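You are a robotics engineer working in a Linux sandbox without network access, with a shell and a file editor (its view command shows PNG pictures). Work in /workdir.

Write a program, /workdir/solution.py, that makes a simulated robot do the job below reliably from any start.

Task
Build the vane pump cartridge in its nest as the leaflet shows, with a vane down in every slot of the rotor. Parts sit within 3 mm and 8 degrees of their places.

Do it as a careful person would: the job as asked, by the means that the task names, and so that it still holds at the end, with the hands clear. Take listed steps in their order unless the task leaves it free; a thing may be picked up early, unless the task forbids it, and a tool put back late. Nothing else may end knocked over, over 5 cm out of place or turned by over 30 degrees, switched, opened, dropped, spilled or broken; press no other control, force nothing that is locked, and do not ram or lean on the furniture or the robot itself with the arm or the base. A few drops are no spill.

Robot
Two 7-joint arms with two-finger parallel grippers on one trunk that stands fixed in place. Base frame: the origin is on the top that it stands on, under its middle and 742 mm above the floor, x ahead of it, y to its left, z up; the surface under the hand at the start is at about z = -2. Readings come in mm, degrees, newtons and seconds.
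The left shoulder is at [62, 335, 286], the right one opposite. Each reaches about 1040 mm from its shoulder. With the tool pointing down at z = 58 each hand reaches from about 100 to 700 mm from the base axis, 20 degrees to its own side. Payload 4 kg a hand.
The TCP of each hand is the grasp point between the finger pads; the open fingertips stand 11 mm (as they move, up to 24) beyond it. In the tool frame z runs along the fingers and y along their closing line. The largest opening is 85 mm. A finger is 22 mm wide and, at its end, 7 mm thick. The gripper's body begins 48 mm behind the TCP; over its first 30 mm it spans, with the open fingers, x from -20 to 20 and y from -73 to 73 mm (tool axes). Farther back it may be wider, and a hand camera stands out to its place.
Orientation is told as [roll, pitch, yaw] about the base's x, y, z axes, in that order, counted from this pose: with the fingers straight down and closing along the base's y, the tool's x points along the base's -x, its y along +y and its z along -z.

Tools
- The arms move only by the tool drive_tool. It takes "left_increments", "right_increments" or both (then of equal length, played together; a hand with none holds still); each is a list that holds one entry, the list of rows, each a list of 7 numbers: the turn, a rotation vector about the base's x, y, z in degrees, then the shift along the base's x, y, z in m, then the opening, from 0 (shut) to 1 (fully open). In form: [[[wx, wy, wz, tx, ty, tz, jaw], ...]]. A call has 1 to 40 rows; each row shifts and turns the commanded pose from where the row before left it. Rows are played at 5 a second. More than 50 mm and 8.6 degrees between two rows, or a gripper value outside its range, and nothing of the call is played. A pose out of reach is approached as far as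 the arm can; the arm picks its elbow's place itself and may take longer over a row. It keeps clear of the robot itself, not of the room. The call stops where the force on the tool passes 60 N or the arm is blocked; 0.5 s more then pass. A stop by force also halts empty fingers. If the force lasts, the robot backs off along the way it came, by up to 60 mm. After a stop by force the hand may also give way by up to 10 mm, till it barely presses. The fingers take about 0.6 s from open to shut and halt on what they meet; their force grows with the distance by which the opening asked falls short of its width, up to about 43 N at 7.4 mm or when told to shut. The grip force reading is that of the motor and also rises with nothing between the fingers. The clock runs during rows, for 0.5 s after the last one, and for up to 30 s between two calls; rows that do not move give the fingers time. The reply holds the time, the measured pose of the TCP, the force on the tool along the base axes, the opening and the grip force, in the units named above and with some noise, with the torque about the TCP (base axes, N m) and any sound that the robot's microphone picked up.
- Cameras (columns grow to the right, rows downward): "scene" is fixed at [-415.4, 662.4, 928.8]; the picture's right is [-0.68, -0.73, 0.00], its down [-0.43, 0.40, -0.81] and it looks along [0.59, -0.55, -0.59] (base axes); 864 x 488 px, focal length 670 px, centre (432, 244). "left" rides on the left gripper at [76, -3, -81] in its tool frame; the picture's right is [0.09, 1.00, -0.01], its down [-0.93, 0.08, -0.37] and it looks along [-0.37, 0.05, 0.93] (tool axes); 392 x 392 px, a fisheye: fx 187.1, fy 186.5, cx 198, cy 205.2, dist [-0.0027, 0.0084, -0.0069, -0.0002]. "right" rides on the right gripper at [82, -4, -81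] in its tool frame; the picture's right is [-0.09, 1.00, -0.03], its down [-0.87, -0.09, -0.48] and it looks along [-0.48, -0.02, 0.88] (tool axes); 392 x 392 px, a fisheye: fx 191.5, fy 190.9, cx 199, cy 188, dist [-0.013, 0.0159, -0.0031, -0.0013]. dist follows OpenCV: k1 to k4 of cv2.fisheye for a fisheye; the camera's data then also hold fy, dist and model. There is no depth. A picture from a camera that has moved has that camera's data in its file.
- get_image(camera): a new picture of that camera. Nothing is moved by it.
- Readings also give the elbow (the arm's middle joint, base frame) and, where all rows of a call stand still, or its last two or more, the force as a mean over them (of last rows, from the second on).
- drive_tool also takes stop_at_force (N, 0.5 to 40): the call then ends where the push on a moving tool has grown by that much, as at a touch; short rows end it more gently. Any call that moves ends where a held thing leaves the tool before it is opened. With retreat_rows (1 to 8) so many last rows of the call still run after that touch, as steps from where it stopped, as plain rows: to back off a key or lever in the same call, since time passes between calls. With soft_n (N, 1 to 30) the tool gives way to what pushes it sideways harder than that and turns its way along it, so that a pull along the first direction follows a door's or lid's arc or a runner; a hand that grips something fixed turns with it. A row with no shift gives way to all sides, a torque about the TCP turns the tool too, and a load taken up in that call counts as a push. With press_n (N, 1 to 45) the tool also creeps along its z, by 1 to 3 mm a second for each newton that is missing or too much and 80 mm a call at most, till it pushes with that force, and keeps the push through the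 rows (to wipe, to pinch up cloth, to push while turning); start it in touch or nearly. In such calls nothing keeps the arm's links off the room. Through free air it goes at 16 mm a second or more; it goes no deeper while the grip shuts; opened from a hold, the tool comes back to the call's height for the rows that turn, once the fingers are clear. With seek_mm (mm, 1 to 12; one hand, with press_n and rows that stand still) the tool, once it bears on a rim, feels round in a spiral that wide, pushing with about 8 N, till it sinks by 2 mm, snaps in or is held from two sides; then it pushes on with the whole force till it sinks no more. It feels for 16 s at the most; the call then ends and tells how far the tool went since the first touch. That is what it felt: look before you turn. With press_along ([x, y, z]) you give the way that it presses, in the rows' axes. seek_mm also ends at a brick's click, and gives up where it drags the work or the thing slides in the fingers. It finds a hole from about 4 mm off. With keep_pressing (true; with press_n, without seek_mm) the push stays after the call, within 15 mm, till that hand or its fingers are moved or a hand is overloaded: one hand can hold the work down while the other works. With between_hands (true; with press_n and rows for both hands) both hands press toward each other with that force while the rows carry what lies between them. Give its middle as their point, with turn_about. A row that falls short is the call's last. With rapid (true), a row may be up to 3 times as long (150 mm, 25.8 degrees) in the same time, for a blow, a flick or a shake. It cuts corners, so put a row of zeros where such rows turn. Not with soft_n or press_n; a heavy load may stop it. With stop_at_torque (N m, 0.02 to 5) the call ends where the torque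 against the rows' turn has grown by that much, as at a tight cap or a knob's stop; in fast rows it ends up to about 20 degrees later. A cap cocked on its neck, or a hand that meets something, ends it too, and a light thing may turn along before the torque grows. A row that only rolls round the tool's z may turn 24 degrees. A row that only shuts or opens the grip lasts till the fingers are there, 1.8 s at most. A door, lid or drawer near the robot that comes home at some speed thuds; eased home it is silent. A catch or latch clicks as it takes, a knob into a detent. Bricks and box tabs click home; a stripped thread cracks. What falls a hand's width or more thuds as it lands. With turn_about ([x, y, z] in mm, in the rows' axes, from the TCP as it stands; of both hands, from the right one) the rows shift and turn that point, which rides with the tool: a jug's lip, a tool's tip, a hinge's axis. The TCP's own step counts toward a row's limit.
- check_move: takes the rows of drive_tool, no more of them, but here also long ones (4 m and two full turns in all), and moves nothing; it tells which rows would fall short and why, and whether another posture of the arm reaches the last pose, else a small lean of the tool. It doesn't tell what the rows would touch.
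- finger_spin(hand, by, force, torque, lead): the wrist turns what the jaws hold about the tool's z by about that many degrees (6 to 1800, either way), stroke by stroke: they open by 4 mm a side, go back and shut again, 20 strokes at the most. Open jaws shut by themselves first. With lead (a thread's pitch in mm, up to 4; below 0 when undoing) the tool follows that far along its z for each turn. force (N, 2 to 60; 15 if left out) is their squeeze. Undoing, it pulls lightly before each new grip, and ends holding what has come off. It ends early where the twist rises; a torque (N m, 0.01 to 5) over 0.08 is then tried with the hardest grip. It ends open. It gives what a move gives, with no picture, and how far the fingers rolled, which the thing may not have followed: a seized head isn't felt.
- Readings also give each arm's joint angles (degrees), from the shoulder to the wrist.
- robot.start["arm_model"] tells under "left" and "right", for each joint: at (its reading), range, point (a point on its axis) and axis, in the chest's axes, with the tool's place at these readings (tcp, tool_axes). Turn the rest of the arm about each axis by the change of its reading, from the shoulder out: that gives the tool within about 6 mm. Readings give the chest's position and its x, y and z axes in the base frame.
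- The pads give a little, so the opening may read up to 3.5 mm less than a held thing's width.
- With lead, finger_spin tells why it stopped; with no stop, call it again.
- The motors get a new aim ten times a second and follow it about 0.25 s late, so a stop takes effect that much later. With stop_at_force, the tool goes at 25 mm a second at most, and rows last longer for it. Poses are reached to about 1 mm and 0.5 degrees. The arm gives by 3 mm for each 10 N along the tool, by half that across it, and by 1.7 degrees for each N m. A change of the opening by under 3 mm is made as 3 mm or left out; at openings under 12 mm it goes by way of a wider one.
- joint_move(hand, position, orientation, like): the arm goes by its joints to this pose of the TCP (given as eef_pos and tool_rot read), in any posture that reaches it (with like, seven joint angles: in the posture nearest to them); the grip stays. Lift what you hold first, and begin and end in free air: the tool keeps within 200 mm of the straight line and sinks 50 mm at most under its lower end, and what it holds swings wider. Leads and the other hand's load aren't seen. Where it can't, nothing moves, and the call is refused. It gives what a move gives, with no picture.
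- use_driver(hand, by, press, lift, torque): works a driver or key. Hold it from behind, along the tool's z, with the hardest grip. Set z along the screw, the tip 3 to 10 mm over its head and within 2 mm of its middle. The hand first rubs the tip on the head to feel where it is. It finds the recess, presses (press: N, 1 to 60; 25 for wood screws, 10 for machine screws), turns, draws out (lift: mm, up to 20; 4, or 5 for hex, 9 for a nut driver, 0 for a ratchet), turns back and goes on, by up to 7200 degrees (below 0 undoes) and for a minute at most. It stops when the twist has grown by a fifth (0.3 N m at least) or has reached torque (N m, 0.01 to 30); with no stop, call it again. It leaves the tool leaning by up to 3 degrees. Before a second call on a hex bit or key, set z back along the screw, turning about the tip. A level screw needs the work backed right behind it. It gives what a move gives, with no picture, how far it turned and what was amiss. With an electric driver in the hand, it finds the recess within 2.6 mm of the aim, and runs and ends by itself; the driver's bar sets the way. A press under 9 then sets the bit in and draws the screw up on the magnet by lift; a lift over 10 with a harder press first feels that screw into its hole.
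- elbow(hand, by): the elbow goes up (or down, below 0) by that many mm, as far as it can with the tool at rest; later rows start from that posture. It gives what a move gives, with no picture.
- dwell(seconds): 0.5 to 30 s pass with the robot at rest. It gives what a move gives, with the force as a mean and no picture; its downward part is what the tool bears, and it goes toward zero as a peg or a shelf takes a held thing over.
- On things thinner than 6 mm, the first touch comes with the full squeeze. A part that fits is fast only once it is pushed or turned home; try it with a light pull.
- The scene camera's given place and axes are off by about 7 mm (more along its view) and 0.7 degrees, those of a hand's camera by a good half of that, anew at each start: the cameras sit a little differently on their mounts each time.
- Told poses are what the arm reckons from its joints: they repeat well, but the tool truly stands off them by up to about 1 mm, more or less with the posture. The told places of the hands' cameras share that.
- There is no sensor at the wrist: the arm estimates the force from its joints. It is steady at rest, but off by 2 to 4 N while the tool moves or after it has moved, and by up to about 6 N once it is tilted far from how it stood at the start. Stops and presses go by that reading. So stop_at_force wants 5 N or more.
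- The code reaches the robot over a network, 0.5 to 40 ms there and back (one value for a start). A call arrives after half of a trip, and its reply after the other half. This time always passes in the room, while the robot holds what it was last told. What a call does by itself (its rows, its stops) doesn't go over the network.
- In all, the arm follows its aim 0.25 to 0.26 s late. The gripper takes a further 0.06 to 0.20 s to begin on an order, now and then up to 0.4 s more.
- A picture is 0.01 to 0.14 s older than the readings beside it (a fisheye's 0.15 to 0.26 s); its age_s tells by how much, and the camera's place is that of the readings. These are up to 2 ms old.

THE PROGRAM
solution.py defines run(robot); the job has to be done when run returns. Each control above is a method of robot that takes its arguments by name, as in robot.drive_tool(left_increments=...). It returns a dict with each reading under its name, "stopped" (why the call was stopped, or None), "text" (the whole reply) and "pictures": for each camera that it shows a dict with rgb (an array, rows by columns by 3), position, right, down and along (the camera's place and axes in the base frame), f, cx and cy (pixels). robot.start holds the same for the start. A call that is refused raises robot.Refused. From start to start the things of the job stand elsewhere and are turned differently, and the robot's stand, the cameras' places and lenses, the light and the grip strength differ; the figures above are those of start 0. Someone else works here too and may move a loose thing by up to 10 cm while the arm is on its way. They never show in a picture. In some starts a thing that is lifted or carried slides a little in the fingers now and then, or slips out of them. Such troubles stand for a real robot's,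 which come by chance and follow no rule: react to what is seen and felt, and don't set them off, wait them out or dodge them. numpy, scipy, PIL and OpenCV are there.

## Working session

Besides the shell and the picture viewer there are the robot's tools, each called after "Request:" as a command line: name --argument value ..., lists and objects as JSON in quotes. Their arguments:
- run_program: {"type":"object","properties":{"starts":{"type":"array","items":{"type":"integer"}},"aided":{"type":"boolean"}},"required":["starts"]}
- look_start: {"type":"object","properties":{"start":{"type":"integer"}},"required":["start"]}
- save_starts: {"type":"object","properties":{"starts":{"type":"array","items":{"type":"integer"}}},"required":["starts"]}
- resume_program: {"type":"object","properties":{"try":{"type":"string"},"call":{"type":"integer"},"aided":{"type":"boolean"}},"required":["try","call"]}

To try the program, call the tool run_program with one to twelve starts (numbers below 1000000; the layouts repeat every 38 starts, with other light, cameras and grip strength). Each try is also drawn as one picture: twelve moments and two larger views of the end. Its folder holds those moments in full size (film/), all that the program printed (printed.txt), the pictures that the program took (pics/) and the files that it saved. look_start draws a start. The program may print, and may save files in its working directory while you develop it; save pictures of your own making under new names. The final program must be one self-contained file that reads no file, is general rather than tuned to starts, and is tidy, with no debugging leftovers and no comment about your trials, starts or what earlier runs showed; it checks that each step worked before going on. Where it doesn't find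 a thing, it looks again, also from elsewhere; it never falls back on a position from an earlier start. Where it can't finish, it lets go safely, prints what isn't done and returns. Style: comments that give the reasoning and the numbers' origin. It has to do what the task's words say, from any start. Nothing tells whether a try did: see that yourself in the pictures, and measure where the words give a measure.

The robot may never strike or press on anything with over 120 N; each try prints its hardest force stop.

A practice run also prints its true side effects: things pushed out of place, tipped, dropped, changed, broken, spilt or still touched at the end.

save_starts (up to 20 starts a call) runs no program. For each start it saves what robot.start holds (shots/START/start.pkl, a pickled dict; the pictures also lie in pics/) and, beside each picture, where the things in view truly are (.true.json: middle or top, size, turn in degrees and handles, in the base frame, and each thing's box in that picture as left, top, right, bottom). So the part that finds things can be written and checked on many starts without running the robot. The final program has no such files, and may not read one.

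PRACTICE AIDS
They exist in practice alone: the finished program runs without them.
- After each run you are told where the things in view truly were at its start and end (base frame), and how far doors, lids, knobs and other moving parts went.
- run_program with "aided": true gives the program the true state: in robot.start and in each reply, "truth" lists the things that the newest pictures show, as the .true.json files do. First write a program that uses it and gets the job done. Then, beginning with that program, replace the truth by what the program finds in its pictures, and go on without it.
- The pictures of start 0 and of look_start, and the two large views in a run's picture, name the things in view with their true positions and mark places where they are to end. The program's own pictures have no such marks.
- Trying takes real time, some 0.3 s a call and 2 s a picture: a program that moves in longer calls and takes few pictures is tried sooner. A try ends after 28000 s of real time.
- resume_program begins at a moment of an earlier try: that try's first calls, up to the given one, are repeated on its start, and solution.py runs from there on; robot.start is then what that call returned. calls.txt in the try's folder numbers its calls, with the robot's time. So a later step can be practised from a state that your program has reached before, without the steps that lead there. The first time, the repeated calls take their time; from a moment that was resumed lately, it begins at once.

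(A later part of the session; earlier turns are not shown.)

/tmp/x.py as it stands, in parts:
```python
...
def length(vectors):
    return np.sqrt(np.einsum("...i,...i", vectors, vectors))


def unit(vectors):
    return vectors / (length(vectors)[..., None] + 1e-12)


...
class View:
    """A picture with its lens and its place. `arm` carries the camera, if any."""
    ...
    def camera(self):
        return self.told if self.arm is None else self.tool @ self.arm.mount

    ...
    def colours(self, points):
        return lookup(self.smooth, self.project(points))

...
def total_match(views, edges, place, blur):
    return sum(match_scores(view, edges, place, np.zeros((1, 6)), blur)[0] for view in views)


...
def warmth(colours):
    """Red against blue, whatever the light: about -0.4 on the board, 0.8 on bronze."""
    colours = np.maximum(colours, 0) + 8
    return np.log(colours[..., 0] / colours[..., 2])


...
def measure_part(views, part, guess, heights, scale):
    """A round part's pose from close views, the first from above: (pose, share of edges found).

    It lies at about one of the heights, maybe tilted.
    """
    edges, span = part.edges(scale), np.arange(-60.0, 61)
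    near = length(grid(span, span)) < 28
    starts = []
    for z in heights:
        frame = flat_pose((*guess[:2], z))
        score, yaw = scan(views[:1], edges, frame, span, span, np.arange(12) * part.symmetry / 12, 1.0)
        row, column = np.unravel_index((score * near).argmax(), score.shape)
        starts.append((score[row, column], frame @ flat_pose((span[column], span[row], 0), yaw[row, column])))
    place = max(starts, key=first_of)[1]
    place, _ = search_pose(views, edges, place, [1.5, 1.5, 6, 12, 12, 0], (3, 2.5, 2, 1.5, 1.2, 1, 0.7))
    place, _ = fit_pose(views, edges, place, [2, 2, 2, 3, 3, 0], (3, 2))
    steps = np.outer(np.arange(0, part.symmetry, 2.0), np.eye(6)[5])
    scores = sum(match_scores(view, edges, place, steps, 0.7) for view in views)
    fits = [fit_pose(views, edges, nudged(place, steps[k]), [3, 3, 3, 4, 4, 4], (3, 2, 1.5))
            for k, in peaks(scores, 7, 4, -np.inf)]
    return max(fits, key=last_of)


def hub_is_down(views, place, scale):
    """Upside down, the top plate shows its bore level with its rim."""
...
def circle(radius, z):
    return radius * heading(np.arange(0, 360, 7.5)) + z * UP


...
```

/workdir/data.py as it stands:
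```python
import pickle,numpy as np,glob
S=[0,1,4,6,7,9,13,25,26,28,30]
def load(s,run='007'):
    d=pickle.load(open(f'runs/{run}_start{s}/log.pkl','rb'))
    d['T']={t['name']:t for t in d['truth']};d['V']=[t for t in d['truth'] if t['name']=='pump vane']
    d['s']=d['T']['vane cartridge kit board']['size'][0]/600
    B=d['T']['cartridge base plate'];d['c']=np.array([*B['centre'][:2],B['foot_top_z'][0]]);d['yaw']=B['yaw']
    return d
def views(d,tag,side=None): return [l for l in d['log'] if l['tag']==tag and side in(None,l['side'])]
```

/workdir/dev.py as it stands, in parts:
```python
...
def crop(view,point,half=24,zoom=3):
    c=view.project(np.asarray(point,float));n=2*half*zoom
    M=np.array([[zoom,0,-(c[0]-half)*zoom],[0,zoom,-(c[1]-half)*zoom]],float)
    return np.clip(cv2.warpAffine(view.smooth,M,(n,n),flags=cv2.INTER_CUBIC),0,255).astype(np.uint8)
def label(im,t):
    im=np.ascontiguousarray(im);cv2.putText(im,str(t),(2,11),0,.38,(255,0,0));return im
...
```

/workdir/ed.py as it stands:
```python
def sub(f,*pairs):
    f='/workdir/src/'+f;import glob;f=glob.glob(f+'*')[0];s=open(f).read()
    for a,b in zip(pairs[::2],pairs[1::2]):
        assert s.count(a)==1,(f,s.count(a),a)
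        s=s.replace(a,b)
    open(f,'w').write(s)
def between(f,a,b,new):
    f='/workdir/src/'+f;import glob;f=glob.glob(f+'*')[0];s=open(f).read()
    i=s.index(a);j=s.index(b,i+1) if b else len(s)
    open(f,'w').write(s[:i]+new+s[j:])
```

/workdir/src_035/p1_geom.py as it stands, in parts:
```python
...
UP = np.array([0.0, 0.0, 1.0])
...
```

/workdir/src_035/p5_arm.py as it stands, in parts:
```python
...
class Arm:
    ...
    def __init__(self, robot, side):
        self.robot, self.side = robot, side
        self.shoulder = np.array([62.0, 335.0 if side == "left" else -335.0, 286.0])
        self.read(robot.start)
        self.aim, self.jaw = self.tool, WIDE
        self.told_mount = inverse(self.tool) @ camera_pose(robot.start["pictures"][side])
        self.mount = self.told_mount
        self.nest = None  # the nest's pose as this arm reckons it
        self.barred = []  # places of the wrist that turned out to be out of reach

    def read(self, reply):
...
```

View /workdir/v/vw.png

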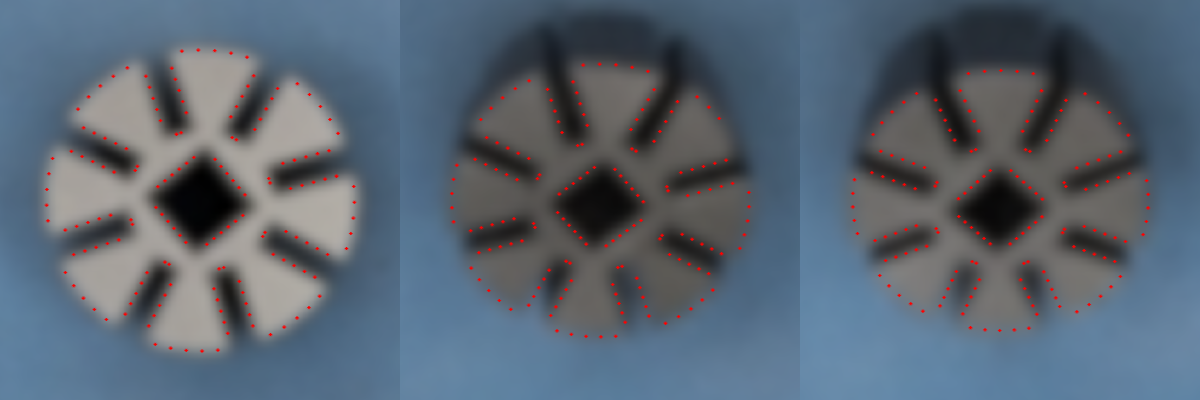

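```bash
cd /workdir && python - <<'E'
from ed import *
sub('p4','''    return max(fits, key=last_of)


def hub''','''    # The edges' directions tell the rotor's square from one turned by a slot.
    return max(fits, key=lambda fit: fit[1] + total_match(views, edges, fit[0], 0.7))


def hub''')
E
python fin.py /tmp/x.py; sed -n '1,/^class View/p' src/p1_geom.py; cat src/p2_models.py src/p3_find.py
```

```text
undefined set()
unused set()
2126 lines; longest 119
import contextlib
import itertools
from collections import namedtuple
from operator import itemgetter

import cv2
import numpy as np
from scipy import ndimage
from scipy.spatial.transform import Rotation

UP = np.array([0.0, 0.0, 1.0])
first_of, last_of = itemgetter(0), itemgetter(-1)


# ---------------------------------------------------------------------------
# Poses (4 x 4 matrices, mm) and small helpers; angles are in degrees
# ---------------------------------------------------------------------------

def pose(place=(0, 0, 0), axes=None):
    matrix = np.eye(4)
    matrix[:3, 3] = place
    if axes is not None:
        matrix[:3, :3] = axes
    return matrix


def turn(vector):
    return cv2.Rodrigues(np.radians(np.asarray(vector, float)))[0]


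def turn_vector(axes):
    return Rotation.from_matrix(axes).as_rotvec(degrees=True)


def flat_pose(place, yaw=0.0):
    return pose(place, turn([0, 0, yaw]))


def inverse(matrix):
    return pose(-matrix[:3, :3].T @ matrix[:3, 3], matrix[:3, :3].T)


def apply(matrix, points):
    return np.asarray(points, float) @ matrix[:3, :3].T + matrix[:3, 3]


def nudged(matrix, step):
    """The pose shifted by step[:3] and turned by step[3:6], in its own axes."""
    return matrix @ pose(step[:3], turn(step[3:6]))


def shifted(matrix, shift):
    return pose(shift) @ matrix


def yaw_of(matrix):
    return np.degrees(np.arctan2(matrix[1, 0] - matrix[0, 1], matrix[0, 0] + matrix[1, 1]))


def tilt_of(matrix):
    return np.degrees(np.arccos(np.clip(matrix[2, 2], -1, 1)))


def pitch_of(matrix):
    """The lean about its own y. A hand's is positive with the camera on top."""
    return np.degrees(np.arcsin(matrix[2, 0]))


def wrap(angle, period=360.0):
    return (angle + period / 2) % period - period / 2


def heading(angle):
    angle = np.radians(angle)
    return np.stack([np.cos(angle), np.sin(angle), np.zeros_like(angle)], -1)


def length(vectors):
    return np.sqrt(np.einsum("...i,...i", vectors, vectors))


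def unit(vectors):
    return vectors / (length(vectors)[..., None] + 1e-12)


def grid(xs, ys, z=0.0):
    x, y = np.meshgrid(xs, ys)
    return np.stack([x, y, np.full(x.shape, float(z))], -1)


def box_hides(eye, points, low, high):
    """Which points an axis-parallel box hides from the eye."""
    ray = points - eye
    ray = np.where(np.abs(ray) < 1e-9, 1e-9, ray)
    a, b = (np.asarray(low) - eye) / ray, (np.asarray(high) - eye) / ray
    enter, leave = np.minimum(a, b).max(-1), np.maximum(a, b).min(-1)
    return (enter < leave) & (enter < 1) & (leave > 0)


def post_hides(eye, points, x, y, radius, foot, top):
    """Which points an upright cylinder hides from an eye above it."""
    ray = eye - points
    rise = np.maximum(ray[..., 2], 1e-6)
    first = np.maximum((foot - points[..., 2]) / rise, 0)
    last = (top - points[..., 2]) / rise
    to_axis = np.array([x, y]) - points[..., :2]
    nearest = (to_axis * ray[..., :2]).sum(-1) / ((ray[..., :2] ** 2).sum(-1) + 1e-9)
    nearest = np.clip(nearest, first, last)
    return (last > 1e-4) & (length(to_axis - nearest[..., None] * ray[..., :2]) < radius)


def fingertip(opening):
    """How far the fingertips stand beyond the TCP.

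    They swing on a 57 mm parallelogram: 24 mm when shut, 11 mm when open.
    """
    sine = opening / 2 / 57.15 - 0.101
    return 24.0 + 57.15 * (np.sqrt(1 - sine ** 2) - 0.9949)


# ---------------------------------------------------------------------------
# Pictures
# ---------------------------------------------------------------------------

def camera_pose(picture):
    axes = np.stack([picture[name] for name in ("right", "down", "along")], 1)
    u, _, vt = np.linalg.svd(axes)
    return pose(picture["position"], u @ vt)


class View:


# ---------------------------------------------------------------------------
# The kit. Sizes are measured from pictures, for a kit of scale 1 (board 600 mm
# long); the scale is found anew each time. The nest's frame has its origin on
# the board under the shaft, x through the dowels toward the vane racks and y
# toward the leaflet. A round part's origin is the middle of its underside.
# ---------------------------------------------------------------------------

BOARD_THICK = 12
NEST_HALF, NEST_TOP = (50, 43), 10
BOLTS = [(x, y) for x in (-42, 42) for y in (-35, 35)]
RADIUS = 29                       # base plate, cam ring and top plate
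PLATE_TOP, ROTOR_TOP = 16, 40     # rotor and ring stand on the base plate
PART_HEIGHT, PUMP_TOP = 24, 64
DOWEL_AT, DOWEL_RADIUS, DOWEL_TOP = 24.8, 1.9, 50
SHAFT_RADIUS, SHAFT_TOP = 4.2, 56
ROTOR_RADIUS = 19.8
FLANGE_TOP, HUB_RADIUS, HUB_BORE = 12, 13.5, 4.65
SLOT_ANGLES = 22.5 + 45 * np.arange(8)
SLOT_ROOT, SLOT_HALF = 9.0, 1.67
VANE = np.array([10.15, 2.6, 23.6])   # its frame has the origin in its middle
RACKS = [(177.5, 0), (177.5, -80)]
RACK_HALF, RACK_TOP = (85.6, 13.1), 7.3
RACK_SLOTS = [(x, y) for _, y in RACKS for x in (110, 155, 200, 245)]
RACK_SLOT_HALF = (1.7, 5.8)

# A fallen vane's size, with x along its length and z up, and what it may come to rest
# on: (middle, half size, height) of the cartridge, the nest, the racks, the board and the table.
FLAT, ON_EDGE = VANE[[2, 0, 1]], VANE[[2, 1, 0]]
NEST, BOARD = ((0, 0), NEST_HALF, NEST_TOP), ((0, -45), (300, 140), 0)
TABLE = ((0, -45), (370, 210), -BOARD_THICK)
LEDGES = [((0, 0), (RADIUS, RADIUS), ROTOR_TOP), NEST, *((rack, RACK_HALF, RACK_TOP) for rack in RACKS),
          BOARD, TABLE]
LABEL = ((0, -164), (75, 10), 0)

# Shaft and dowels, with a margin for blur, as they hide what lies behind them.
PINS = [(0, 0, 7.5, PLATE_TOP, SHAFT_TOP + 1)] + [
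    (x, 0, 3.5, PLATE_TOP, DOWEL_TOP + 1) for x in (-DOWEL_AT, DOWEL_AT)]
BOLT_HEADS = [(x, y, 4.6, 11, 15) for x, y in BOLTS]


def bore_radius(angle):
    """The cam ring's bore is oval, and narrowest toward the dowels."""
    return 21.52 - 1.17 * np.cos(np.radians(2 * angle))


def bolt_pieces():
    return [arc(x, y, 10.8, 5.25, 12, sign=-1) for x, y in BOLTS]


def port_pieces():
    """The four dark kidney ports of the base plate."""
    pieces = []
    for middle in (45, 135, 225, 315):
        for side in (1, -1):
            pieces.append(arc(0, 0, PLATE_TOP, 16.95 + side * 1.73, 6,
                              (middle - 16, middle + 16), sign=side))
            x, y, _ = 16.95 * heading(middle + side * 16.2)
            end = middle + side * 106.2
            pieces.append(arc(x, y, PLATE_TOP, 1.73, 3, (end - 50, end + 50), sign=1))
    return pieces


def rotor_pieces(z):
    pieces = []
    for angle in SLOT_ANGLES:
        out, aside = heading(angle), heading(angle + 90)
        for side in (1, -1):
            flank = side * SLOT_HALF * aside + z * UP
            pieces.append(line(flank + 10.5 * out, flank + 18 * out, -side * aside, 5))
        root = SLOT_ROOT * out + z * UP
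        pieces.append(line(root - 0.6 * aside, root + 0.6 * aside, out, 2))
    return pieces


def nest_edges(scale):
    return Edges.join(bolt_pieces() + port_pieces(), scale, PINS + BOLT_HEADS)


def bolt_edges(scale):
    """What shows of the nest, however far the cartridge is built."""
    return Edges.join(bolt_pieces(), scale, [(0, 0, RADIUS + 1, NEST_TOP, SHAFT_TOP)] + BOLT_HEADS)


def rotor_edges(scale):
    pieces = rotor_pieces(PART_HEIGHT)
    for angle in np.arange(0.0, 360, 45):
        pieces.append(arc(0, 0, PART_HEIGHT, 19.3, 5, (angle - 15, angle + 15), wall=PART_HEIGHT))
    for angle in np.arange(0.0, 360, 90):
        middle, aside = 4.78 * heading(angle) + PART_HEIGHT * UP, 3.5 * heading(angle + 90)
        pieces.append(line(middle - aside, middle + aside, -heading(angle), 6, sign=-1))
    return Edges.join(pieces, scale)


def ring_edges(scale):
    angles = np.arange(0, 360, 7.5)
    bore = Edges(heading(angles) * bore_radius(angles)[:, None] + PART_HEIGHT * UP,
                 heading(angles + 90), -heading(angles), wall=PART_HEIGHT)
    holes = [arc(x, 0, PART_HEIGHT, 2.0, 12, hole=True, sign=-1) for x in (-DOWEL_AT, DOWEL_AT)]
    return Edges.join([arc(0, 0, PART_HEIGHT, 28.74, 60, wall=PART_HEIGHT), bore] + holes, scale)


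def cover_edges(scale):
    holes = [arc(x, 0, FLANGE_TOP, 2.2, 12, hole=True, sign=-1) for x in (-DOWEL_AT, DOWEL_AT)]
    rim = arc(0, 0, FLANGE_TOP, 28.65, 60, wall=FLANGE_TOP)
    bore = arc(0, 0, PART_HEIGHT, HUB_BORE, 20, hole=True, sign=-1)
    hub = (0, 0, HUB_RADIUS + 1, FLANGE_TOP, PART_HEIGHT - 0.1)
    return Edges.join([rim, bore] + holes, scale, [hub])


def block_edges(size, scale, hidden_foot=0.0):
    """The top and the upright edges of a block; its origin is in its middle."""
    half = np.asarray(size) / 2
    corners = [half * (x, y, 1) for x, y in ((1, 1), (-1, 1), (-1, -1), (1, -1))]
    pieces = []
    for corner, after in zip(corners, corners[1:] + corners[:1]):
        inset = 0.6 * unit(after - corner)
        count = int(np.clip(length(after - corner) / 1.6, 3, 10))
        pieces.append(line(corner + inset, after - inset, unit((corner + after) * (1, 1, 0)), count))
        if size[2] - hidden_foot > 5:
            foot = corner - (size[2] - hidden_foot) * UP
            pieces.append(line(foot, corner - UP, unit(corner * (1, 1, 0)), 6))
    return Edges.join(pieces, scale, boxes=[(0.05 - half, half - 0.05)])


def finger_edges(opening):
    """The outline of the finger pads and of their grey backing, in the tool's frame."""
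    if opening < 0.5:
        opening = -1.9  # shut on nothing, the pads press into each other
    lines = [((11.12, 2.5, -3.4), (11.12, 5.5, -3.4), (0, 0, 1), 4, 0),
             ((11.12, 6.7, -34), (11.12, 6.7, -15), (0, 1, 0), 10, -1),
             ((7.08, 13.41, -31), (7.08, 13.41, -15), (0, 1, 0), 10, 1)]
    if opening > 30:  # the pads' inner faces show
        lines += [((-10.84, 0.14, -33), (-10.84, 0.14, -6), (-1, 0, 0), 10, 1),
                  ((-7, 0.14, 0), (7, 0.14, 0), (0, 0, 1), 8, 1),
                  ((11.12, 1.5, -34), (11.12, 1.5, -6), (0, 1, 0), 12, 1)]
    if opening < 60:
        lines.append(((7.08, 8.5, -6.58), (7.08, 10.5, -6.58), (0, 0, 1), 2, 1))
    tip = np.array([0, opening / 2, fingertip(opening)])
    return Edges.join([line((tip + start) * side, (tip + end) * side, np.multiply(across, side),
                            count, sign=sign)
                       for start, end, across, count, sign in lines
                       for side in ((1, 1, 1), (1, -1, 1))])


def vane_edges(size, scale):
    """A rack may hide its foot."""
    return block_edges(size, scale, hidden_foot=RACK_TOP + 1)


def over(ledge, points, margin=0.0):
    """Which points of the nest's frame lie over the ledge."""
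    return (np.abs(points[..., :2] - ledge[0]) < np.add(ledge[1], margin)).all(-1)


# symmetry: the turn after which it looks the same; radius, face: of its widest face from above;
# width, depth: where it is gripped; meets, seat: its underside's height at the pins and at home.
Part = namedtuple("Part", "name edges symmetry radius face bronze width depth meets seat")
ROTOR = Part("rotor", rotor_edges, 90, ROTOR_RADIUS, PART_HEIGHT, False,
             2 * ROTOR_RADIUS, 15, SHAFT_TOP, PLATE_TOP)
RING = Part("cam ring", ring_edges, 180, RADIUS, PART_HEIGHT, False,
            2 * RADIUS, 15, DOWEL_TOP, PLATE_TOP)
COVER = Part("top port plate", cover_edges, 180, RADIUS, FLANGE_TOP, True,
             2 * HUB_RADIUS, 9, SHAFT_TOP, ROTOR_TOP)
PARTS = [ROTOR, RING, COVER]


# ---------------------------------------------------------------------------
# Finding things
# ---------------------------------------------------------------------------

def warmth(colours):
    """Red against blue, whatever the light: about -0.4 on the board, 0.8 on bronze."""
    colours = np.maximum(colours, 0) + 8
    return np.log(colours[..., 0] / colours[..., 2])


def lightness(colours):
    return np.log(np.maximum(colours, 0).mean(-1) + 8)


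def peaks(score, apart, count, least):
    """(row, column) of the highest local maxima."""
    tops = np.argwhere((score == ndimage.maximum_filter(score, apart)) & (score > least))
    return sorted(map(tuple, tops), key=lambda top: -score[top])[:count]


def spot_nest(view):
    """The nest by its colours: (score up to 1, pose, scale).

    It is a bronze disc on a grey block with four light bolts, on a blue board,
    with two white racks on one side. The board's top is within 10 mm of z = 8.
    """
    floor = grid(np.arange(60, 950, 3.0), np.arange(-900, 900, 3.0), 22)
    warm = np.where(view.shows(floor), np.clip(warmth(view.colours(floor)), -0.3, 0.6), 0)
    discs = ndimage.gaussian_filter(warm, 5) - ndimage.gaussian_filter(warm, 14)
    around = heading(np.arange(0, 360, 30.0))
    corners = np.array([(x, y, 0) for x in (-1, 1) for y in (-1, 1)])
    along_racks = np.arange(98, 260, 22.5)
    patches = dict(
        plate=22 * around + PLATE_TOP * UP,
        block=np.concatenate([corners * (x, y, 0) for x, y in ((43, 10), (43, 23), (29, 36), (10, 37))])
        + NEST_TOP * UP,
        bolts=corners * (42, 35, 0) + 13 * UP,
        beside=np.concatenate([corners * (x, y, 0) for x, y in ((66, 10), (66, 40), (45, 58), (15, 58))]),
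        racks=grid(along_racks, [-88, -72, -8, 8], RACK_TOP).reshape(-1, 3),
        lanes=grid(along_racks, [-115, -40, 38]).reshape(-1, 3),
        board=grid(np.arange(-240, 241, 60), [-130, -70, 70]).reshape(-1, 3))

    def scores(trials):
        """Trials are rows of x, y, yaw and scale."""
        turns = Rotation.from_rotvec(trials[:, 2:3] * UP, degrees=True).as_matrix()
        origins = np.c_[trials[:, :2], np.full(len(trials), 8.0)]
        seen = {name: view.colours(points @ turns.transpose(0, 2, 1) * trials[:, 3, None, None]
                                   + origins[:, None])
                for name, points in patches.items()}

        def excess(measure, first, second, plenty):
            base = np.median(measure(seen[second]), axis=1, keepdims=True)
            return np.tanh((measure(seen[first]) - base) / plenty).mean(1)

        return np.mean([excess(warmth, "plate", "block", 0.3), excess(warmth, "block", "beside", 0.15),
                        excess(lightness, "bolts", "block", 0.4), excess(lightness, "racks", "lanes", 0.3),
                        -excess(warmth, "board", "block", 0.15)], 0)

    best = (0.0, None, 1.0)
    for row, column in peaks(discs, 15, 5, 0.1):
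        trial = np.array([*floor[row, column, :2], 0, 1])
        for steps in (((-4, 0, 4), (-4, 0, 4), np.arange(0, 360, 5), (-0.08, 0, 0.08)),
                      ((-2, 0, 2), (-2, 0, 2), np.arange(-4, 5, 2), np.arange(-0.06, 0.07, 0.03)),
                      ((-1, 0, 1), (-1, 0, 1), (-1, 0, 1), (-0.015, 0, 0.015))):
            trials = trial + np.array(list(itertools.product(*steps)))
            score = scores(trials)
            trial = trials[score.argmax()]
        if score.max() > best[0]:
            best = (score.max(), flat_pose((*trial[:2], 8), trial[2]), trial[3])
    return best


def locate_bolts(view, nest, scale):
    """The nest's pose by its bolts, within a hand's width of where it was: (pose, share of edges found)."""
    edges, spread, span = bolt_edges(scale), [3, 3, 0, 0, 0, 3], np.arange(-170, 171, 1.2)
    place, share = fit_pose([view], edges, nest, spread, (3, 2, 1.5))
    if share < 0.7:
        score, yaw = scan([view], edges, nest, span, span, np.arange(-24, 25, 1.5), 1.0)
        row, column = np.unravel_index(score.argmax(), score.shape)
        start = nest @ flat_pose((span[column], span[row], 0), yaw[row, column])
        return max((place, share), fit_pose([view], edges, start, spread, (2, 1.5)), key=last_of)
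    return place, share


def seat_camera(arm, views):
    """Roughly correct where the hand camera sits, from where it sees its own fingers."""
    arm.mount = arm.told_mount
    aside, ahead = np.arange(-10, 10.1, 1.25), np.arange(-20, 20.1, 2)
    shifts = np.array(list(itertools.product(aside, aside, ahead))) @ arm.told_mount[:3, :3].T
    steps = np.c_[-shifts, np.zeros_like(shifts)]
    scores = sum(match_scores(view, finger_edges(view.opening), view.tool, steps, 1.0, False)
                 for view in views)
    arm.mount = shifted(arm.told_mount, shifts[scores.argmax()])


def calibrate(arm, views, nest, scale):
    """Fit the camera's seat, the nest's pose and the kit's scale to several views of the nest.

    The fingers tell where the camera sits, the steps between the views how it is
    turned and how far away, and so how large, the nest is. `nest` and `scale` need
    to be right only as the first view sees them.
    Returns (nest, scale, share of the nest's edges found).
    """
    eye = views[0].camera[:3, 3]

    def at_depth(factor):
        return pose(eye + factor * (nest[:3, 3] - eye), nest[:3, :3]), scale * factor

    def agreement(factor):
        place, size = at_depth(factor)
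        return total_match(views, nest_edges(size), place, 1.0)

    nest, scale = at_depth(max(np.arange(0.85, 1.15, 0.01), key=agreement))
    fingers = [finger_edges(view.opening) for view in views]
    unit_points = nest_edges(1.0).points

    def state(values):
        return nudged(arm.told_mount, values[:6]), nudged(nest, values[6:12]), scale + values[12] / 100

    values = np.zeros(13)
    values[:3] = apply(inverse(arm.told_mount), arm.mount[:3, 3])
    spread = [4, 4, 8, 0.4, 0.4, 0.4, 5, 5, 5, 0.1, 0.1, 3, 5]
    for reach in (4, 3, 2, 2, 1.5, 1.5):
        arm.mount, place, size = state(values)
        on_nest = [Matches(view, nest_edges(size), place, reach) for view in views]
        on_fingers = [Matches(view, edges, view.tool, min(reach, 2.5), False)
                      for view, edges in zip(views, fingers)]

        def misses(trial):
            mount, place, size = state(trial)
            return np.concatenate(
                [m.misses(inverse(m.view.tool @ mount) @ place, unit_points * size) for m in on_nest]
                + [m.misses(inverse(mount), edges.points) for m, edges in zip(on_fingers, fingers)])

        weight = np.concatenate([m.weight for m in on_nest + on_fingers])
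        values, left = solve(misses, weight, values, spread, 0.6 * reach)
    arm.mount, place, size = state(values)
    hits = np.abs(left) < 0.7
    split = sum(len(m.weight) for m in on_nest)
    share = min(hits[:split].sum() / max(1, sum(m.expected for m in on_nest)),
                hits[split:].sum() / max(1, sum(m.expected for m in on_fingers)))
    return flat_pose(place[:3, 3], yaw_of(place)), size, share
```

```bash
cd /workdir && python - <<'E'
from ed import *
sub('p5','''        self.nest = None  # the nest's pose as this arm reckons it
        self.barred = []  # places of the wrist that turned out to be out of reach
''','''        self.nest, self.scale = None, 1.0  # the nest's pose and size as this arm reckons them
        self.barred = []                   # places of the wrist that turned out to be out of reach
''')
E
python - <<'E'
import os;os.chdir('/workdir')
from dev import *
ims=[]
for f in sorted(glob.glob('runs/03[67]_*/rec.pkl')):
    st=pickle.load(open(f,'rb'))['start'];t=[t for t in st['truth'] if 'leaflet' in t['name']][0]
    ims.append(label(crop(View(st['pictures']['scene']),t['centre'],130,1),f[14:17]))
cv2.imwrite('v/vw.png',np.vstack([np.hstack(ims[i:i+4]) for i in range(0,16,4)])[...,::-1])
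E
```

```text
(no output)
```

View /workdir/v/vw.png

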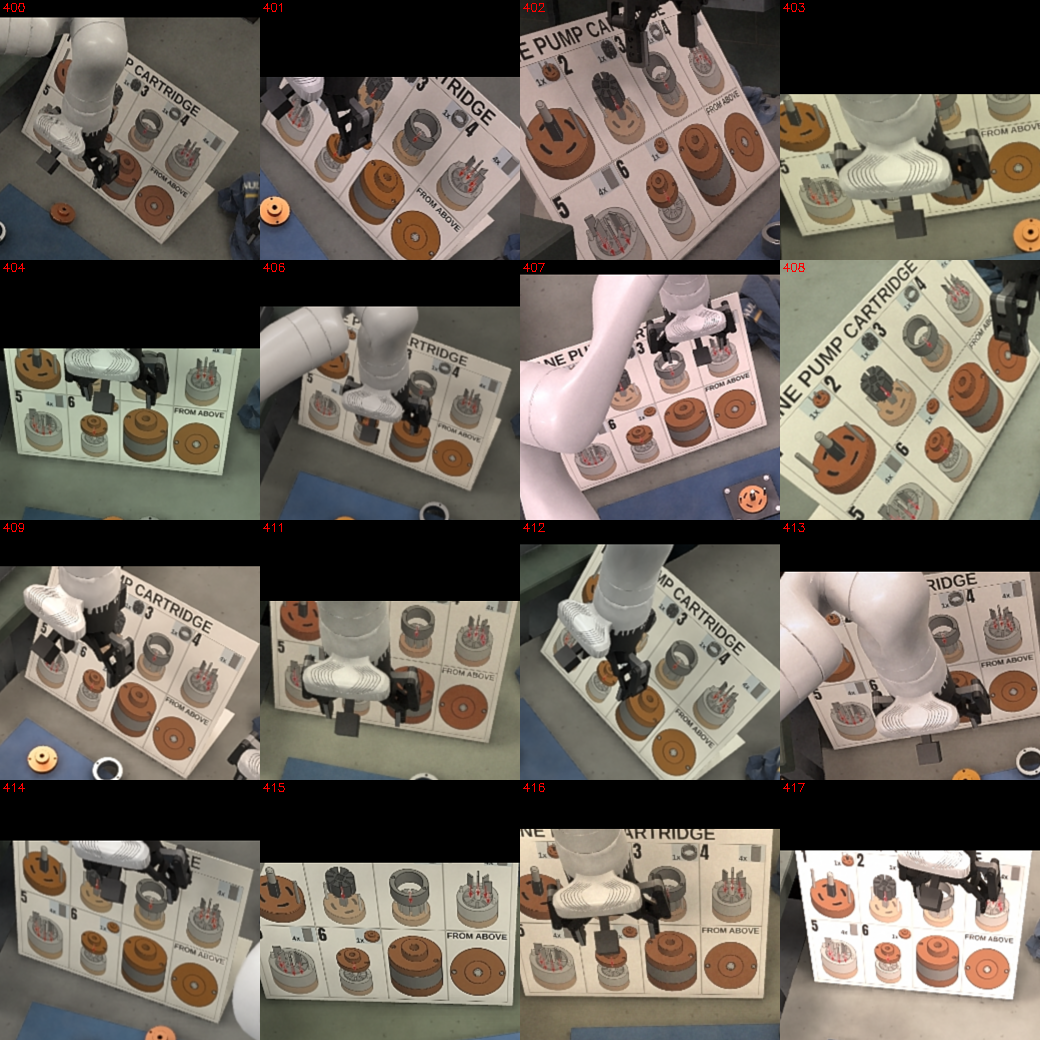

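```bash
cd /workdir && python fin.py && grep -nE "note\(|DEV|pickle|open\(|truth|start [0-9]" solution.py; cp -r src src_038; python -c "import runpy;runpy.run_path('solution.py')"
```

```text
undefined set()
unused set()
2126 lines; longest 119
```

Request:
run_program --starts '[1027,1032,1035,1036,1037,1039,1040,1042,1043,1045]'

```text
start 1027: the program ran to its end; ended at 454 s after 351 calls; force stops 0; side effects: none; picture: runs/038_start1027/film.png
truly, at the start (base frame, mm): slotted rotor middle [266.0, 64.0, 19.0], turned 120.0 degrees; cam ring middle [351.0, 144.0, 19.0], turned 83.0 degrees; pump vane middle [311.0, -115.0, 19.0], turned 6.0 degrees; pump vane middle [316.0, -164.0, 19.0], turned 6.0 degrees; pump vane middle [297.0, -215.0, 19.0], turned -169.0 degrees; pump vane middle [328.0, -261.0, 21.0], turned 7.0 degrees; pump vane middle [396.0, -107.0, 19.0], turned 5.0 degrees; pump vane middle [401.0, -156.0, 19.0], turned 6.0 degrees; pump vane middle [406.0, -204.0, 19.0], turned 6.0 degrees; pump vane middle [414.0, -253.0, 23.0], turned 9.0 degrees; top port plate middle [456.0, 151.0, 19.0], turned 168.0 degrees; cartridge base plate middle [385.0, 11.0, 37.0], turned -84.0 degrees; vane cartridge leaflet middle [664.0, 196.0, 126.0], turned -88.0 degrees; vane cartridge kit board middle [336.0, 7.0, 5.0], turned -84.0 degrees; blue works t-shirt middle [777.0, -173.0, 32.0], its own corners (two of the hem, then the upper outer ends) [[734.0, -298.0, -5.0], [758.0, -219.0, -5.0], [845.0, -185.0, -6.0], [656.0, -253.0, -6.0]], the middle of its top edge [787.0, -52.0, -5.0], 14% lying open
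truly, at the end (base frame, mm): slotted rotor middle [384.0, 12.0, 36.0], turned -174.0 degrees; cam ring middle [384.0, 12.0, 37.0], turned 96.0 degrees; pump vane middle [377.0, 25.0, 36.0], turned 118.0 degrees; pump vane middle [370.0, 4.0, 36.0], turned 28.0 degrees; pump vane middle [392.0, -2.0, 36.0], turned -62.0 degrees; pump vane middle [389.0, 27.0, 36.0], turned 73.0 degrees; pump vane middle [367.0, 16.0, 36.0], turned -17.0 degrees; top port plate middle [384.0, 11.0, 62.0], turned -84.0 degrees; grey tray middle [604.0, 637.0, 177.0], turned -84.0 degrees; vane cartridge leaflet middle [664.0, 196.0, 126.0], turned -88.0 degrees
The cartridge is built.

start 1032: the simulator could not run this start; take another

start 1035: the program ran to its end; ended at 434 s after 341 calls; force stops 0; side effects: none; picture: runs/038_start1035/film.png
truly, at the start (base frame, mm): slotted rotor middle [276.0, 161.0, 14.0], turned 130.0 degrees; cam ring middle [445.0, 100.0, 9.0], turned -67.0 degrees; pump vane middle [278.0, -90.0, 14.0], turned -174.0 degrees; pump vane middle [283.0, -133.0, 14.0], turned -171.0 degrees; pump vane middle [288.0, -175.0, 14.0], turned -173.0 degrees; pump vane middle [293.0, -218.0, 14.0], turned -176.0 degrees; pump vane middle [353.0, -81.0, 14.0], turned -173.0 degrees; pump vane middle [358.0, -124.0, 14.0], turned -173.0 degrees; top port plate middle [448.0, -36.0, 11.0], turned 15.0 degrees; vane cartridge leaflet middle [599.0, 210.0, 124.0], turned -88.0 degrees; cartridge base plate middle [341.0, 23.0, 29.0], turned -83.0 degrees; vane cartridge kit board middle [299.0, 18.0, 1.0], turned -83.0 degrees; blue works t-shirt middle [742.0, -154.0, 30.0], its own corners (two of the hem, then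 the upper outer ends) [[701.0, -280.0, -8.0], [724.0, -201.0, -7.0], [810.0, -166.0, -8.0], [623.0, -236.0, -8.0]], the middle of its top edge [750.0, -33.0, -7.0], 14% lying open
truly, at the end (base frame, mm): slotted rotor middle [341.0, 23.0, 29.0], turned -173.0 degrees; cam ring middle [341.0, 23.0, 29.0], turned -83.0 degrees; pump vane middle [327.0, 16.0, 29.0], turned -150.0 degrees; pump vane middle [326.0, 27.0, 29.0], turned 164.0 degrees; pump vane middle [348.0, 11.0, 29.0], turned -61.0 degrees; pump vane middle [336.0, 10.0, 29.0], turned -106.0 degrees; pump vane middle [344.0, 37.0, 29.0], turned -106.0 degrees; pump vane middle [334.0, 36.0, 29.0], turned -61.0 degrees; top port plate middle [341.0, 24.0, 52.0], turned 97.0 degrees; grey tray middle [556.0, 653.0, 173.0], turned -83.0 degrees; vane cartridge leaflet middle [599.0, 210.0, 124.0], turned -88.0 degrees
The cartridge is built.

start 1036: the program ran to its end; ended at 440 s after 340 calls; force stops 0; side effects: none; picture: runs/038_start1036/film.png
truly, at the start (base frame, mm): slotted rotor middle [231.0, 200.0, 22.0], turned -138.0 degrees; cam ring middle [348.0, 237.0, 22.0], turned -98.0 degrees; pump vane middle [267.0, -72.0, 22.0], turned -173.0 degrees; pump vane middle [272.0, -114.0, 22.0], turned -173.0 degrees; pump vane middle [277.0, -155.0, 22.0], turned -173.0 degrees; pump vane middle [282.0, -197.0, 22.0], turned -173.0 degrees; pump vane middle [324.0, -69.0, 22.0], turned -156.0 degrees; pump vane middle [346.0, -105.0, 22.0], turned -173.0 degrees; pump vane middle [326.0, -132.0, 22.0], turned -178.0 degrees; pump vane middle [355.0, -188.0, 22.0], turned 8.0 degrees; top port plate middle [407.0, -112.0, 22.0], turned 76.0 degrees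; vane cartridge leaflet middle [563.0, 206.0, 132.0], turned -75.0 degrees; cartridge base plate middle [329.0, 37.0, 37.0], turned -83.0 degrees; vane cartridge kit board middle [288.0, 33.0, 10.0], turned -83.0 degrees; blue works t-shirt middle [731.0, -141.0, 38.0], its own corners (two of the hem, then the upper outer ends) [[689.0, -266.0, 1.0], [713.0, -188.0, 1.0], [799.0, -153.0, 1.0], [611.0, -223.0, 1.0]], the middle of its top edge [739.0, -20.0, 1.0], 14% lying open
truly, at the end (base frame, mm): slotted rotor middle [329.0, 37.0, 37.0], turned -174.0 degrees; cam ring middle [329.0, 37.0, 37.0], turned -83.0 degrees; pump vane middle [315.0, 41.0, 37.0], turned 164.0 degrees; pump vane middle [322.0, 49.0, 37.0], turned -61.0 degrees; pump vane middle [316.0, 30.0, 37.0], turned -151.0 degrees; pump vane middle [333.0, 50.0, 37.0], turned -106.0 degrees; pump vane middle [325.0, 24.0, 37.0], turned -106.0 degrees; pump vane middle [335.0, 25.0, 37.0], turned -62.0 degrees; top port plate middle [329.0, 37.0, 59.0], turned 96.0 degrees; vane cartridge leaflet middle [563.0, 206.0, 132.0], turned -75.0 degrees
The cartridge is built.

start 1037: the program ran to its end; ended at 456 s after 353 calls; force stops 0; side effects: none; picture: runs/038_start1037/film.png
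truly, at the start (base frame, mm): slotted rotor middle [241.0, 150.0, 17.0], turned 57.0 degrees; cam ring middle [322.0, 179.0, 17.0], turned 60.0 degrees; pump vane middle [261.0, -81.0, 17.0], turned 2.0 degrees; pump vane middle [266.0, -124.0, 17.0], turned -174.0 degrees; pump vane middle [270.0, -168.0, 17.0], turned -174.0 degrees; pump vane middle [275.0, -211.0, 17.0], turned 9.0 degrees; pump vane middle [338.0, -73.0, 17.0], turned 5.0 degrees; pump vane middle [362.0, -110.0, 17.0], turned 173.0 degrees; pump vane middle [347.0, -160.0, 17.0], turned -174.0 degrees; pump vane middle [369.0, -202.0, 17.0], turned -173.0 degrees; top port plate middle [452.0, 27.0, 5.0], turned 171.0 degrees; vane cartridge leaflet middle [614.0, 232.0, 126.0], turned -82.0 degrees; cartridge base plate middle [327.0, 33.0, 32.0], turned -84.0 degrees; vane cartridge kit board middle [284.0, 29.0, 4.0], turned -84.0 degrees; blue works t-shirt middle [725.0, -150.0, 32.0], its own corners (two of the hem, then the upper outer ends) [[682.0, -275.0, -5.0], [706.0, -196.0, -5.0], [793.0, -163.0, -5.0], [604.0, -230.0, -5.0]], the middle of its top edge [735.0, -29.0, -5.0], 14% lying open
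truly, at the end (base frame, mm): slotted rotor middle [327.0, 34.0, 32.0], turned 95.0 degrees; cam ring middle [327.0, 34.0, 32.0], turned 97.0 degrees; pump vane middle [315.0, 27.0, 32.0], turned 28.0 degrees; pump vane middle [321.0, 46.0, 32.0], turned -61.0 degrees; pump vane middle [312.0, 38.0, 32.0], turned 163.0 degrees; pump vane middle [323.0, 20.0, 32.0], turned 73.0 degrees; pump vane middle [334.0, 21.0, 32.0], turned -61.0 degrees; pump vane middle [332.0, 48.0, 32.0], turned -106.0 degrees; top port plate middle [328.0, 34.0, 56.0], turned -84.0 degrees; grey tray middle [551.0, 660.0, 177.0], turned -84.0 degrees; 46 mm guide ring middle [758.0, 601.0, 161.0], turned -84.0 degrees; vane cartridge leaflet middle [614.0, 232.0, 126.0], turned -82.0 degrees
Setback: the right arm was stopped: stopped in row 4 (right hand): the held thing left the tool; the commanded pose is now the measured one.
The cartridge is built.

start 1039: the program ran to its end; ended at 662 s after 499 calls; force stops 0; side effects: none; picture: runs/038_start1039/film.png
truly, at the start (base frame, mm): slotted rotor middle [746.0, -175.0, 17.0], turned -89.0 degrees; cam ring middle [567.0, 12.0, 15.0], turned -162.0 degrees; top port plate middle [739.0, -81.0, 17.0], turned 29.0 degrees; vane cartridge leaflet middle [390.0, -140.0, 126.0], turned 97.0 degrees; blue works t-shirt middle [267.0, 233.0, 32.0], its own corners (two of the hem, then the upper outer ends) [[311.0, 357.0, -5.0], [286.0, 279.0, -5.0], [199.0, 245.0, -5.0], [388.0, 312.0, -5.0]], the middle of its top edge [257.0, 112.0, -5.0], 14% lying open; cartridge base plate middle [663.0, 47.0, 33.0], turned 96.0 degrees; vane cartridge kit board middle [707.0, 51.0, 4.0], turned 96.0 degrees
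truly, at the end (base frame, mm): slotted rotor middle [663.0, 46.0, 33.0], turned 5.0 degrees; cam ring middle [663.0, 46.0, 33.0], turned 96.0 degrees; pump vane middle [657.0, 59.0, 33.0], turned -62.0 degrees; pump vane middle [659.0, 32.0, 33.0], turned -107.0 degrees; pump vane middle [649.0, 51.0, 33.0], turned 163.0 degrees; pump vane middle [670.0, 34.0, 33.0], turned -61.0 degrees; pump vane middle [677.0, 54.0, 33.0], turned -152.0 degrees; pump vane middle [649.0, 39.0, 33.0], turned 28.0 degrees; pump vane middle [678.0, 42.0, 33.0], turned 163.0 degrees; top port plate middle [664.0, 47.0, 56.0], turned 96.0 degrees; grey tray middle [437.0, -578.0, 177.0], turned 96.0 degrees; 46 mm guide ring middle [230.0, -518.0, 162.0], turned 96.0 degrees; 42 mm wiper ring middle [238.0, -597.0, 157.0], turned -84.0 degrees; 36 mm rod seal middle [246.0, -677.0, 158.0], turned 96.0 degrees; vane cartridge leaflet middle [390.0, -140.0, 126.0], turned 97.0 degrees; 46 mm guide ring middle [96.0, -530.0, 162.0], turned 109.0 degrees
Setback: the right arm was stopped: stopped in row 4 (right hand): the held thing left the tool; the commanded pose is now the measured one.
Setback: the left arm was stopped: stopped in row 14 (left hand): the held thing left the tool; the commanded pose is now the measured one.
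Setback: no vane is there.
The cartridge is built.

start 1040: the program ran to its end; ended at 442 s after 345 calls; force stops 0; side effects: none; picture: runs/038_start1040/film.png
truly, at the start (base frame, mm): slotted rotor middle [684.0, -262.0, 16.0], turned 97.0 degrees; cam ring middle [598.0, -154.0, 16.0], turned 80.0 degrees; pump vane middle [750.0, 113.0, 16.0], turned 1.0 degrees; pump vane middle [732.0, 142.0, 16.0], turned 1.0 degrees; pump vane middle [728.0, 188.0, 16.0], turned -12.0 degrees; pump vane middle [748.0, 244.0, 16.0], turned 1.0 degrees; pump vane middle [673.0, 112.0, 16.0], turned 1.0 degrees; pump vane middle [690.0, 153.0, 16.0], turned 160.0 degrees; pump vane middle [672.0, 199.0, 16.0], turned 180.0 degrees; pump vane middle [671.0, 243.0, 16.0], turned 1.0 degrees; top port plate middle [596.0, 212.0, 16.0], turned 91.0 degrees; vane cartridge leaflet middle [379.0, -165.0, 126.0], turned 88.0 degrees; blue works t-shirt middle [294.0, 223.0, 32.0], its own corners (two of the hem, then the upper outer ends) [[348.0, 344.0, -6.0], [317.0, 268.0, -5.0], [228.0, 242.0, -6.0], [422.0, 293.0, -6.0]], the middle of its top edge [274.0, 104.0, -5.0], 14% lying open; cartridge base plate middle [675.0, 6.0, 32.0], turned 91.0 degrees; vane cartridge kit board middle [718.0, 7.0, 4.0], turned 91.0 degrees
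truly, at the end (base frame, mm): cam ring middle [675.0, 6.0, 32.0], turned 91.0 degrees; top port plate middle [675.0, 6.0, 55.0], turned 91.0 degrees; grey tray middle [397.0, -598.0, 176.0], turned 91.0 degrees; 46 mm guide ring middle [196.0, -521.0, 160.0], turned 91.0 degrees; 42 mm wiper ring middle [197.0, -601.0, 157.0], turned 91.0 degrees; vane cartridge leaflet middle [379.0, -165.0, 126.0], turned 88.0 degrees; 36 mm rod seal middle [199.0, -681.0, 158.0], turned 91.0 degrees; blue works t-shirt middle [294.0, 223.0, 32.0], its own corners (two of the hem, then the upper outer ends) [[348.0, 344.0, -6.0], [317.0, 268.0, -5.0], [228.0, 242.0, -6.0], [422.0, 293.0, -6.0]], the middle of its top edge [274.0, 104.0, -5.0], 14% lying open
The cartridge is built.

start 1042: the program ran to its end; ended at 452 s after 337 calls; force stops 0; side effects: none; picture: runs/038_start1042/film.png
truly, at the start (base frame, mm): slotted rotor middle [163.0, 230.0, 14.0], turned -135.0 degrees; cam ring middle [263.0, 223.0, 14.0], turned 172.0 degrees; pump vane middle [212.0, -112.0, 13.0], turned 5.0 degrees; pump vane middle [198.0, -145.0, 13.0], turned -10.0 degrees; pump vane middle [201.0, -200.0, 13.0], turned 14.0 degrees; pump vane middle [225.0, -237.0, 13.0], turned -172.0 degrees; pump vane middle [286.0, -104.0, 13.0], turned -174.0 degrees; pump vane middle [273.0, -142.0, 13.0], turned -180.0 degrees; pump vane middle [278.0, -211.0, 13.0], turned 178.0 degrees; pump vane middle [280.0, -243.0, 13.0], turned -159.0 degrees; top port plate middle [409.0, -65.0, 3.0], turned -94.0 degrees; vane cartridge leaflet middle [574.0, 199.0, 124.0], turned -84.0 degrees; cartridge base plate middle [276.0, -2.0, 29.0], turned -84.0 degrees;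 vane cartridge kit board middle [234.0, -6.0, 2.0], turned -84.0 degrees; blue works t-shirt middle [675.0, -185.0, 30.0], its own corners (two of the hem, then the upper outer ends) [[632.0, -310.0, -7.0], [656.0, -232.0, -7.0], [743.0, -198.0, -8.0], [554.0, -266.0, -8.0]], the middle of its top edge [685.0, -64.0, -7.0], 14% lying open
truly, at the end (base frame, mm): cam ring middle [276.0, -2.0, 29.0], turned 96.0 degrees; top port plate middle [276.0, -2.0, 51.0], turned -84.0 degrees; grey tray middle [492.0, 652.0, 174.0], turned -106.0 degrees; vane cartridge leaflet middle [574.0, 199.0, 124.0], turned -84.0 degrees
The cartridge is built.

start 1043: the program ran to its end; ended at 428 s after 337 calls; force stops 0; side effects: none; picture: runs/038_start1043/film.png
truly, at the start (base frame, mm): slotted rotor middle [735.0, -238.0, 22.0], turned -169.0 degrees; cam ring middle [654.0, -171.0, 22.0], turned 162.0 degrees; pump vane middle [751.0, 138.0, 22.0], turned -179.0 degrees; pump vane middle [748.0, 180.0, 22.0], turned 4.0 degrees; pump vane middle [745.0, 222.0, 22.0], turned -179.0 degrees; pump vane middle [741.0, 263.0, 22.0], turned 4.0 degrees; pump vane middle [659.0, 277.0, 22.0], turned -170.0 degrees; top port plate middle [613.0, -97.0, 22.0], turned -140.0 degrees; vane cartridge leaflet middle [394.0, -147.0, 133.0], turned 104.0 degrees; blue works t-shirt middle [290.0, 223.0, 39.0], its own corners (two of the hem, then the upper outer ends) [[337.0, 347.0, 1.0], [310.0, 269.0, 2.0], [222.0, 238.0, 1.0], [413.0, 301.0, 1.0]], the middle of its top edge [278.0, 103.0, 2.0], 14% lying open; cartridge base plate middle [685.0, 30.0, 37.0], turned 94.0 degrees
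truly, at the end (base frame, mm): cam ring middle [685.0, 31.0, 37.0], turned -85.0 degrees; top port plate middle [685.0, 31.0, 60.0], turned -85.0 degrees; grey tray middle [435.0, -617.0, 182.0], turned 38.0 degrees; 46 mm guide ring middle [238.0, -526.0, 167.0], turned 94.0 degrees; 42 mm wiper ring middle [244.0, -606.0, 164.0], turned 94.0 degrees; 36 mm rod seal middle [251.0, -686.0, 164.0], turned 94.0 degrees; vane cartridge leaflet middle [394.0, -147.0, 133.0], turned 104.0 degrees; 46 mm guide ring middle [103.0, -535.0, 167.0], turned 108.0 degrees; blue works t-shirt middle [290.0, 223.0, 39.0], its own corners (two of the hem, then the upper outer ends) [[337.0, 347.0, 1.0], [310.0, 269.0, 2.0], [222.0, 238.0, 1.0], [413.0, 301.0, 1.0]], the middle of its top edge [278.0, 103.0, 2.0], 14% lying open
The cartridge is built.

start 1045: the program ran to its end; ended at 590 s after 446 calls; force stops 0; side effects: none; picture: runs/038_start1045/film.png
truly, at the start (base frame, mm): slotted rotor middle [221.0, 119.0, 23.0], turned 148.0 degrees; cam ring middle [410.0, 9.0, 24.0], turned -27.0 degrees; pump vane middle [251.0, -89.0, 23.0], turned 5.0 degrees; pump vane middle [253.0, -137.0, 23.0], turned 2.0 degrees; pump vane middle [255.0, -184.0, 23.0], turned 2.0 degrees; pump vane middle [257.0, -232.0, 23.0], turned 2.0 degrees; pump vane middle [336.0, -86.0, 23.0], turned 2.0 degrees; pump vane middle [337.0, -134.0, 23.0], turned 2.0 degrees; pump vane middle [339.0, -180.0, 23.0], turned 2.0 degrees; pump vane middle [341.0, -229.0, 23.0], turned 2.0 degrees; top port plate middle [389.0, 160.0, 24.0], turned 17.0 degrees; vane cartridge leaflet middle [602.0, 199.0, 131.0], turned -80.0 degrees; blue works t-shirt middle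 [713.0, -179.0, 37.0], its own corners (two of the hem, then the upper outer ends) [[661.0, -301.0, 0.0], [691.0, -224.0, 0.0], [780.0, -196.0, -1.0], [587.0, -251.0, -1.0]], the middle of its top edge [730.0, -59.0, 0.0], 14% lying open; cartridge base plate middle [332.0, 31.0, 40.0], turned -88.0 degrees; vane cartridge kit board middle [284.0, 29.0, 10.0], turned -88.0 degrees
truly, at the end (base frame, mm): 
truly, parts that move: cylinder spares box back wall turns from 90 (shut) to 0 (open) degrees: -0 at the start, -0 to -0 on the way, -0 at the end; cylinder spares box left side turns from 90 (shut) to 0 (open) degrees: 0 at the start, 0 to 0 on the way, 0 at the end; cylinder spares box lid turns from 90 (shut) to 0 (open) degrees: 0 at the start, 0 to 0 on the way, 0 at the end
Setback: the right arm was stopped: stopped in row 10 (right hand): the held thing left the tool; the commanded pose is now the measured one.
The cartridge is built.
```

```bash
cd /workdir && ls runs/038_start1045 runs/038_start1032 2>&1; ls runs/038_start1045/pics | tail -8; ls runs/038_start1045/pics | wc -l; cat runs/038_start1045/pics/$(ls runs/038_start1045/pics | grep json | tail -1)
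```

```text
ls: cannot access 'runs/038_start1032': No such file or directory
runs/038_start1045:
calls.txt
film
film.png
pics
printed.txt
solution.py
464_left.json
464_left.png
466_left.json
466_left.png
487_left.json
487_left.png
489_left.json
489_left.png
196
{"position": [323.6, -27.0, 194.4], "right": [-0.9969, 0.079, -0.0104], "down": [0.0628, 0.8591, 0.5079], "along": [0.0491, 0.5056, -0.8614], "f": 185.1, "cx": 202.7, "cy": 198.6, "fy": 184.5, "dist": [0.0055, 0.0049, 0.0006, -0.0002], "model": "fisheye", "age_s": 0.225}
```

```bash
cd /workdir && cat > endv.py <<'E'
"""python endv.py 038 1027:385,11,37 ... : last clear view of the filled rotor, and the last two views"""
from dev import *
import json
rows=[]
for a in sys.argv[2:]:
    s,p=a.split(':');p=np.array(eval(p),float);F=sorted(glob.glob(f'runs/{sys.argv[1]}_start{s}/pics/*.png'),key=lambda f:int(f.split('/')[-1].split('_')[0]))
    def vw(f): return View(dict(json.load(open(f[:-3]+'json')),rgb=cv2.imread(f)[...,::-1]))
    ims=[];top=p+12*UP
    for f in F[::-1][2:]:
        v=vw(f);e=v.camera[:3,3]-top
        if unit(e)[2]>.9 and length(e)<190 and np.median(warmth(v.colours(top+circle(22,0))))<.4: ims.append(label(crop(v,top,45,2),s+' '+f.split('/')[-1][:-4]));break
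    else: ims.append(np.zeros((180,180,3),np.uint8))
    ims+=[label(crop(vw(f),p+20*UP,45,2),f.split('/')[-1][:-4]) for f in F[-2:]]
    rows.append(np.hstack(ims))
if len(rows)%2: rows.append(rows[0]*0)
cv2.imwrite('v/vw.png',np.vstack([np.hstack(rows[i:i+2]) for i in range(0,len(rows),2)])[...,::-1])
E
python endv.py 038 1027:385,11,37 1035:341,23,29 1036:329,37,37 1037:327,33,32 1039:663,47,33 1040:675,6,32 1042:276,-2,29 1043:685,30,37 1045:332,31,40
```

```text
(no output)
```

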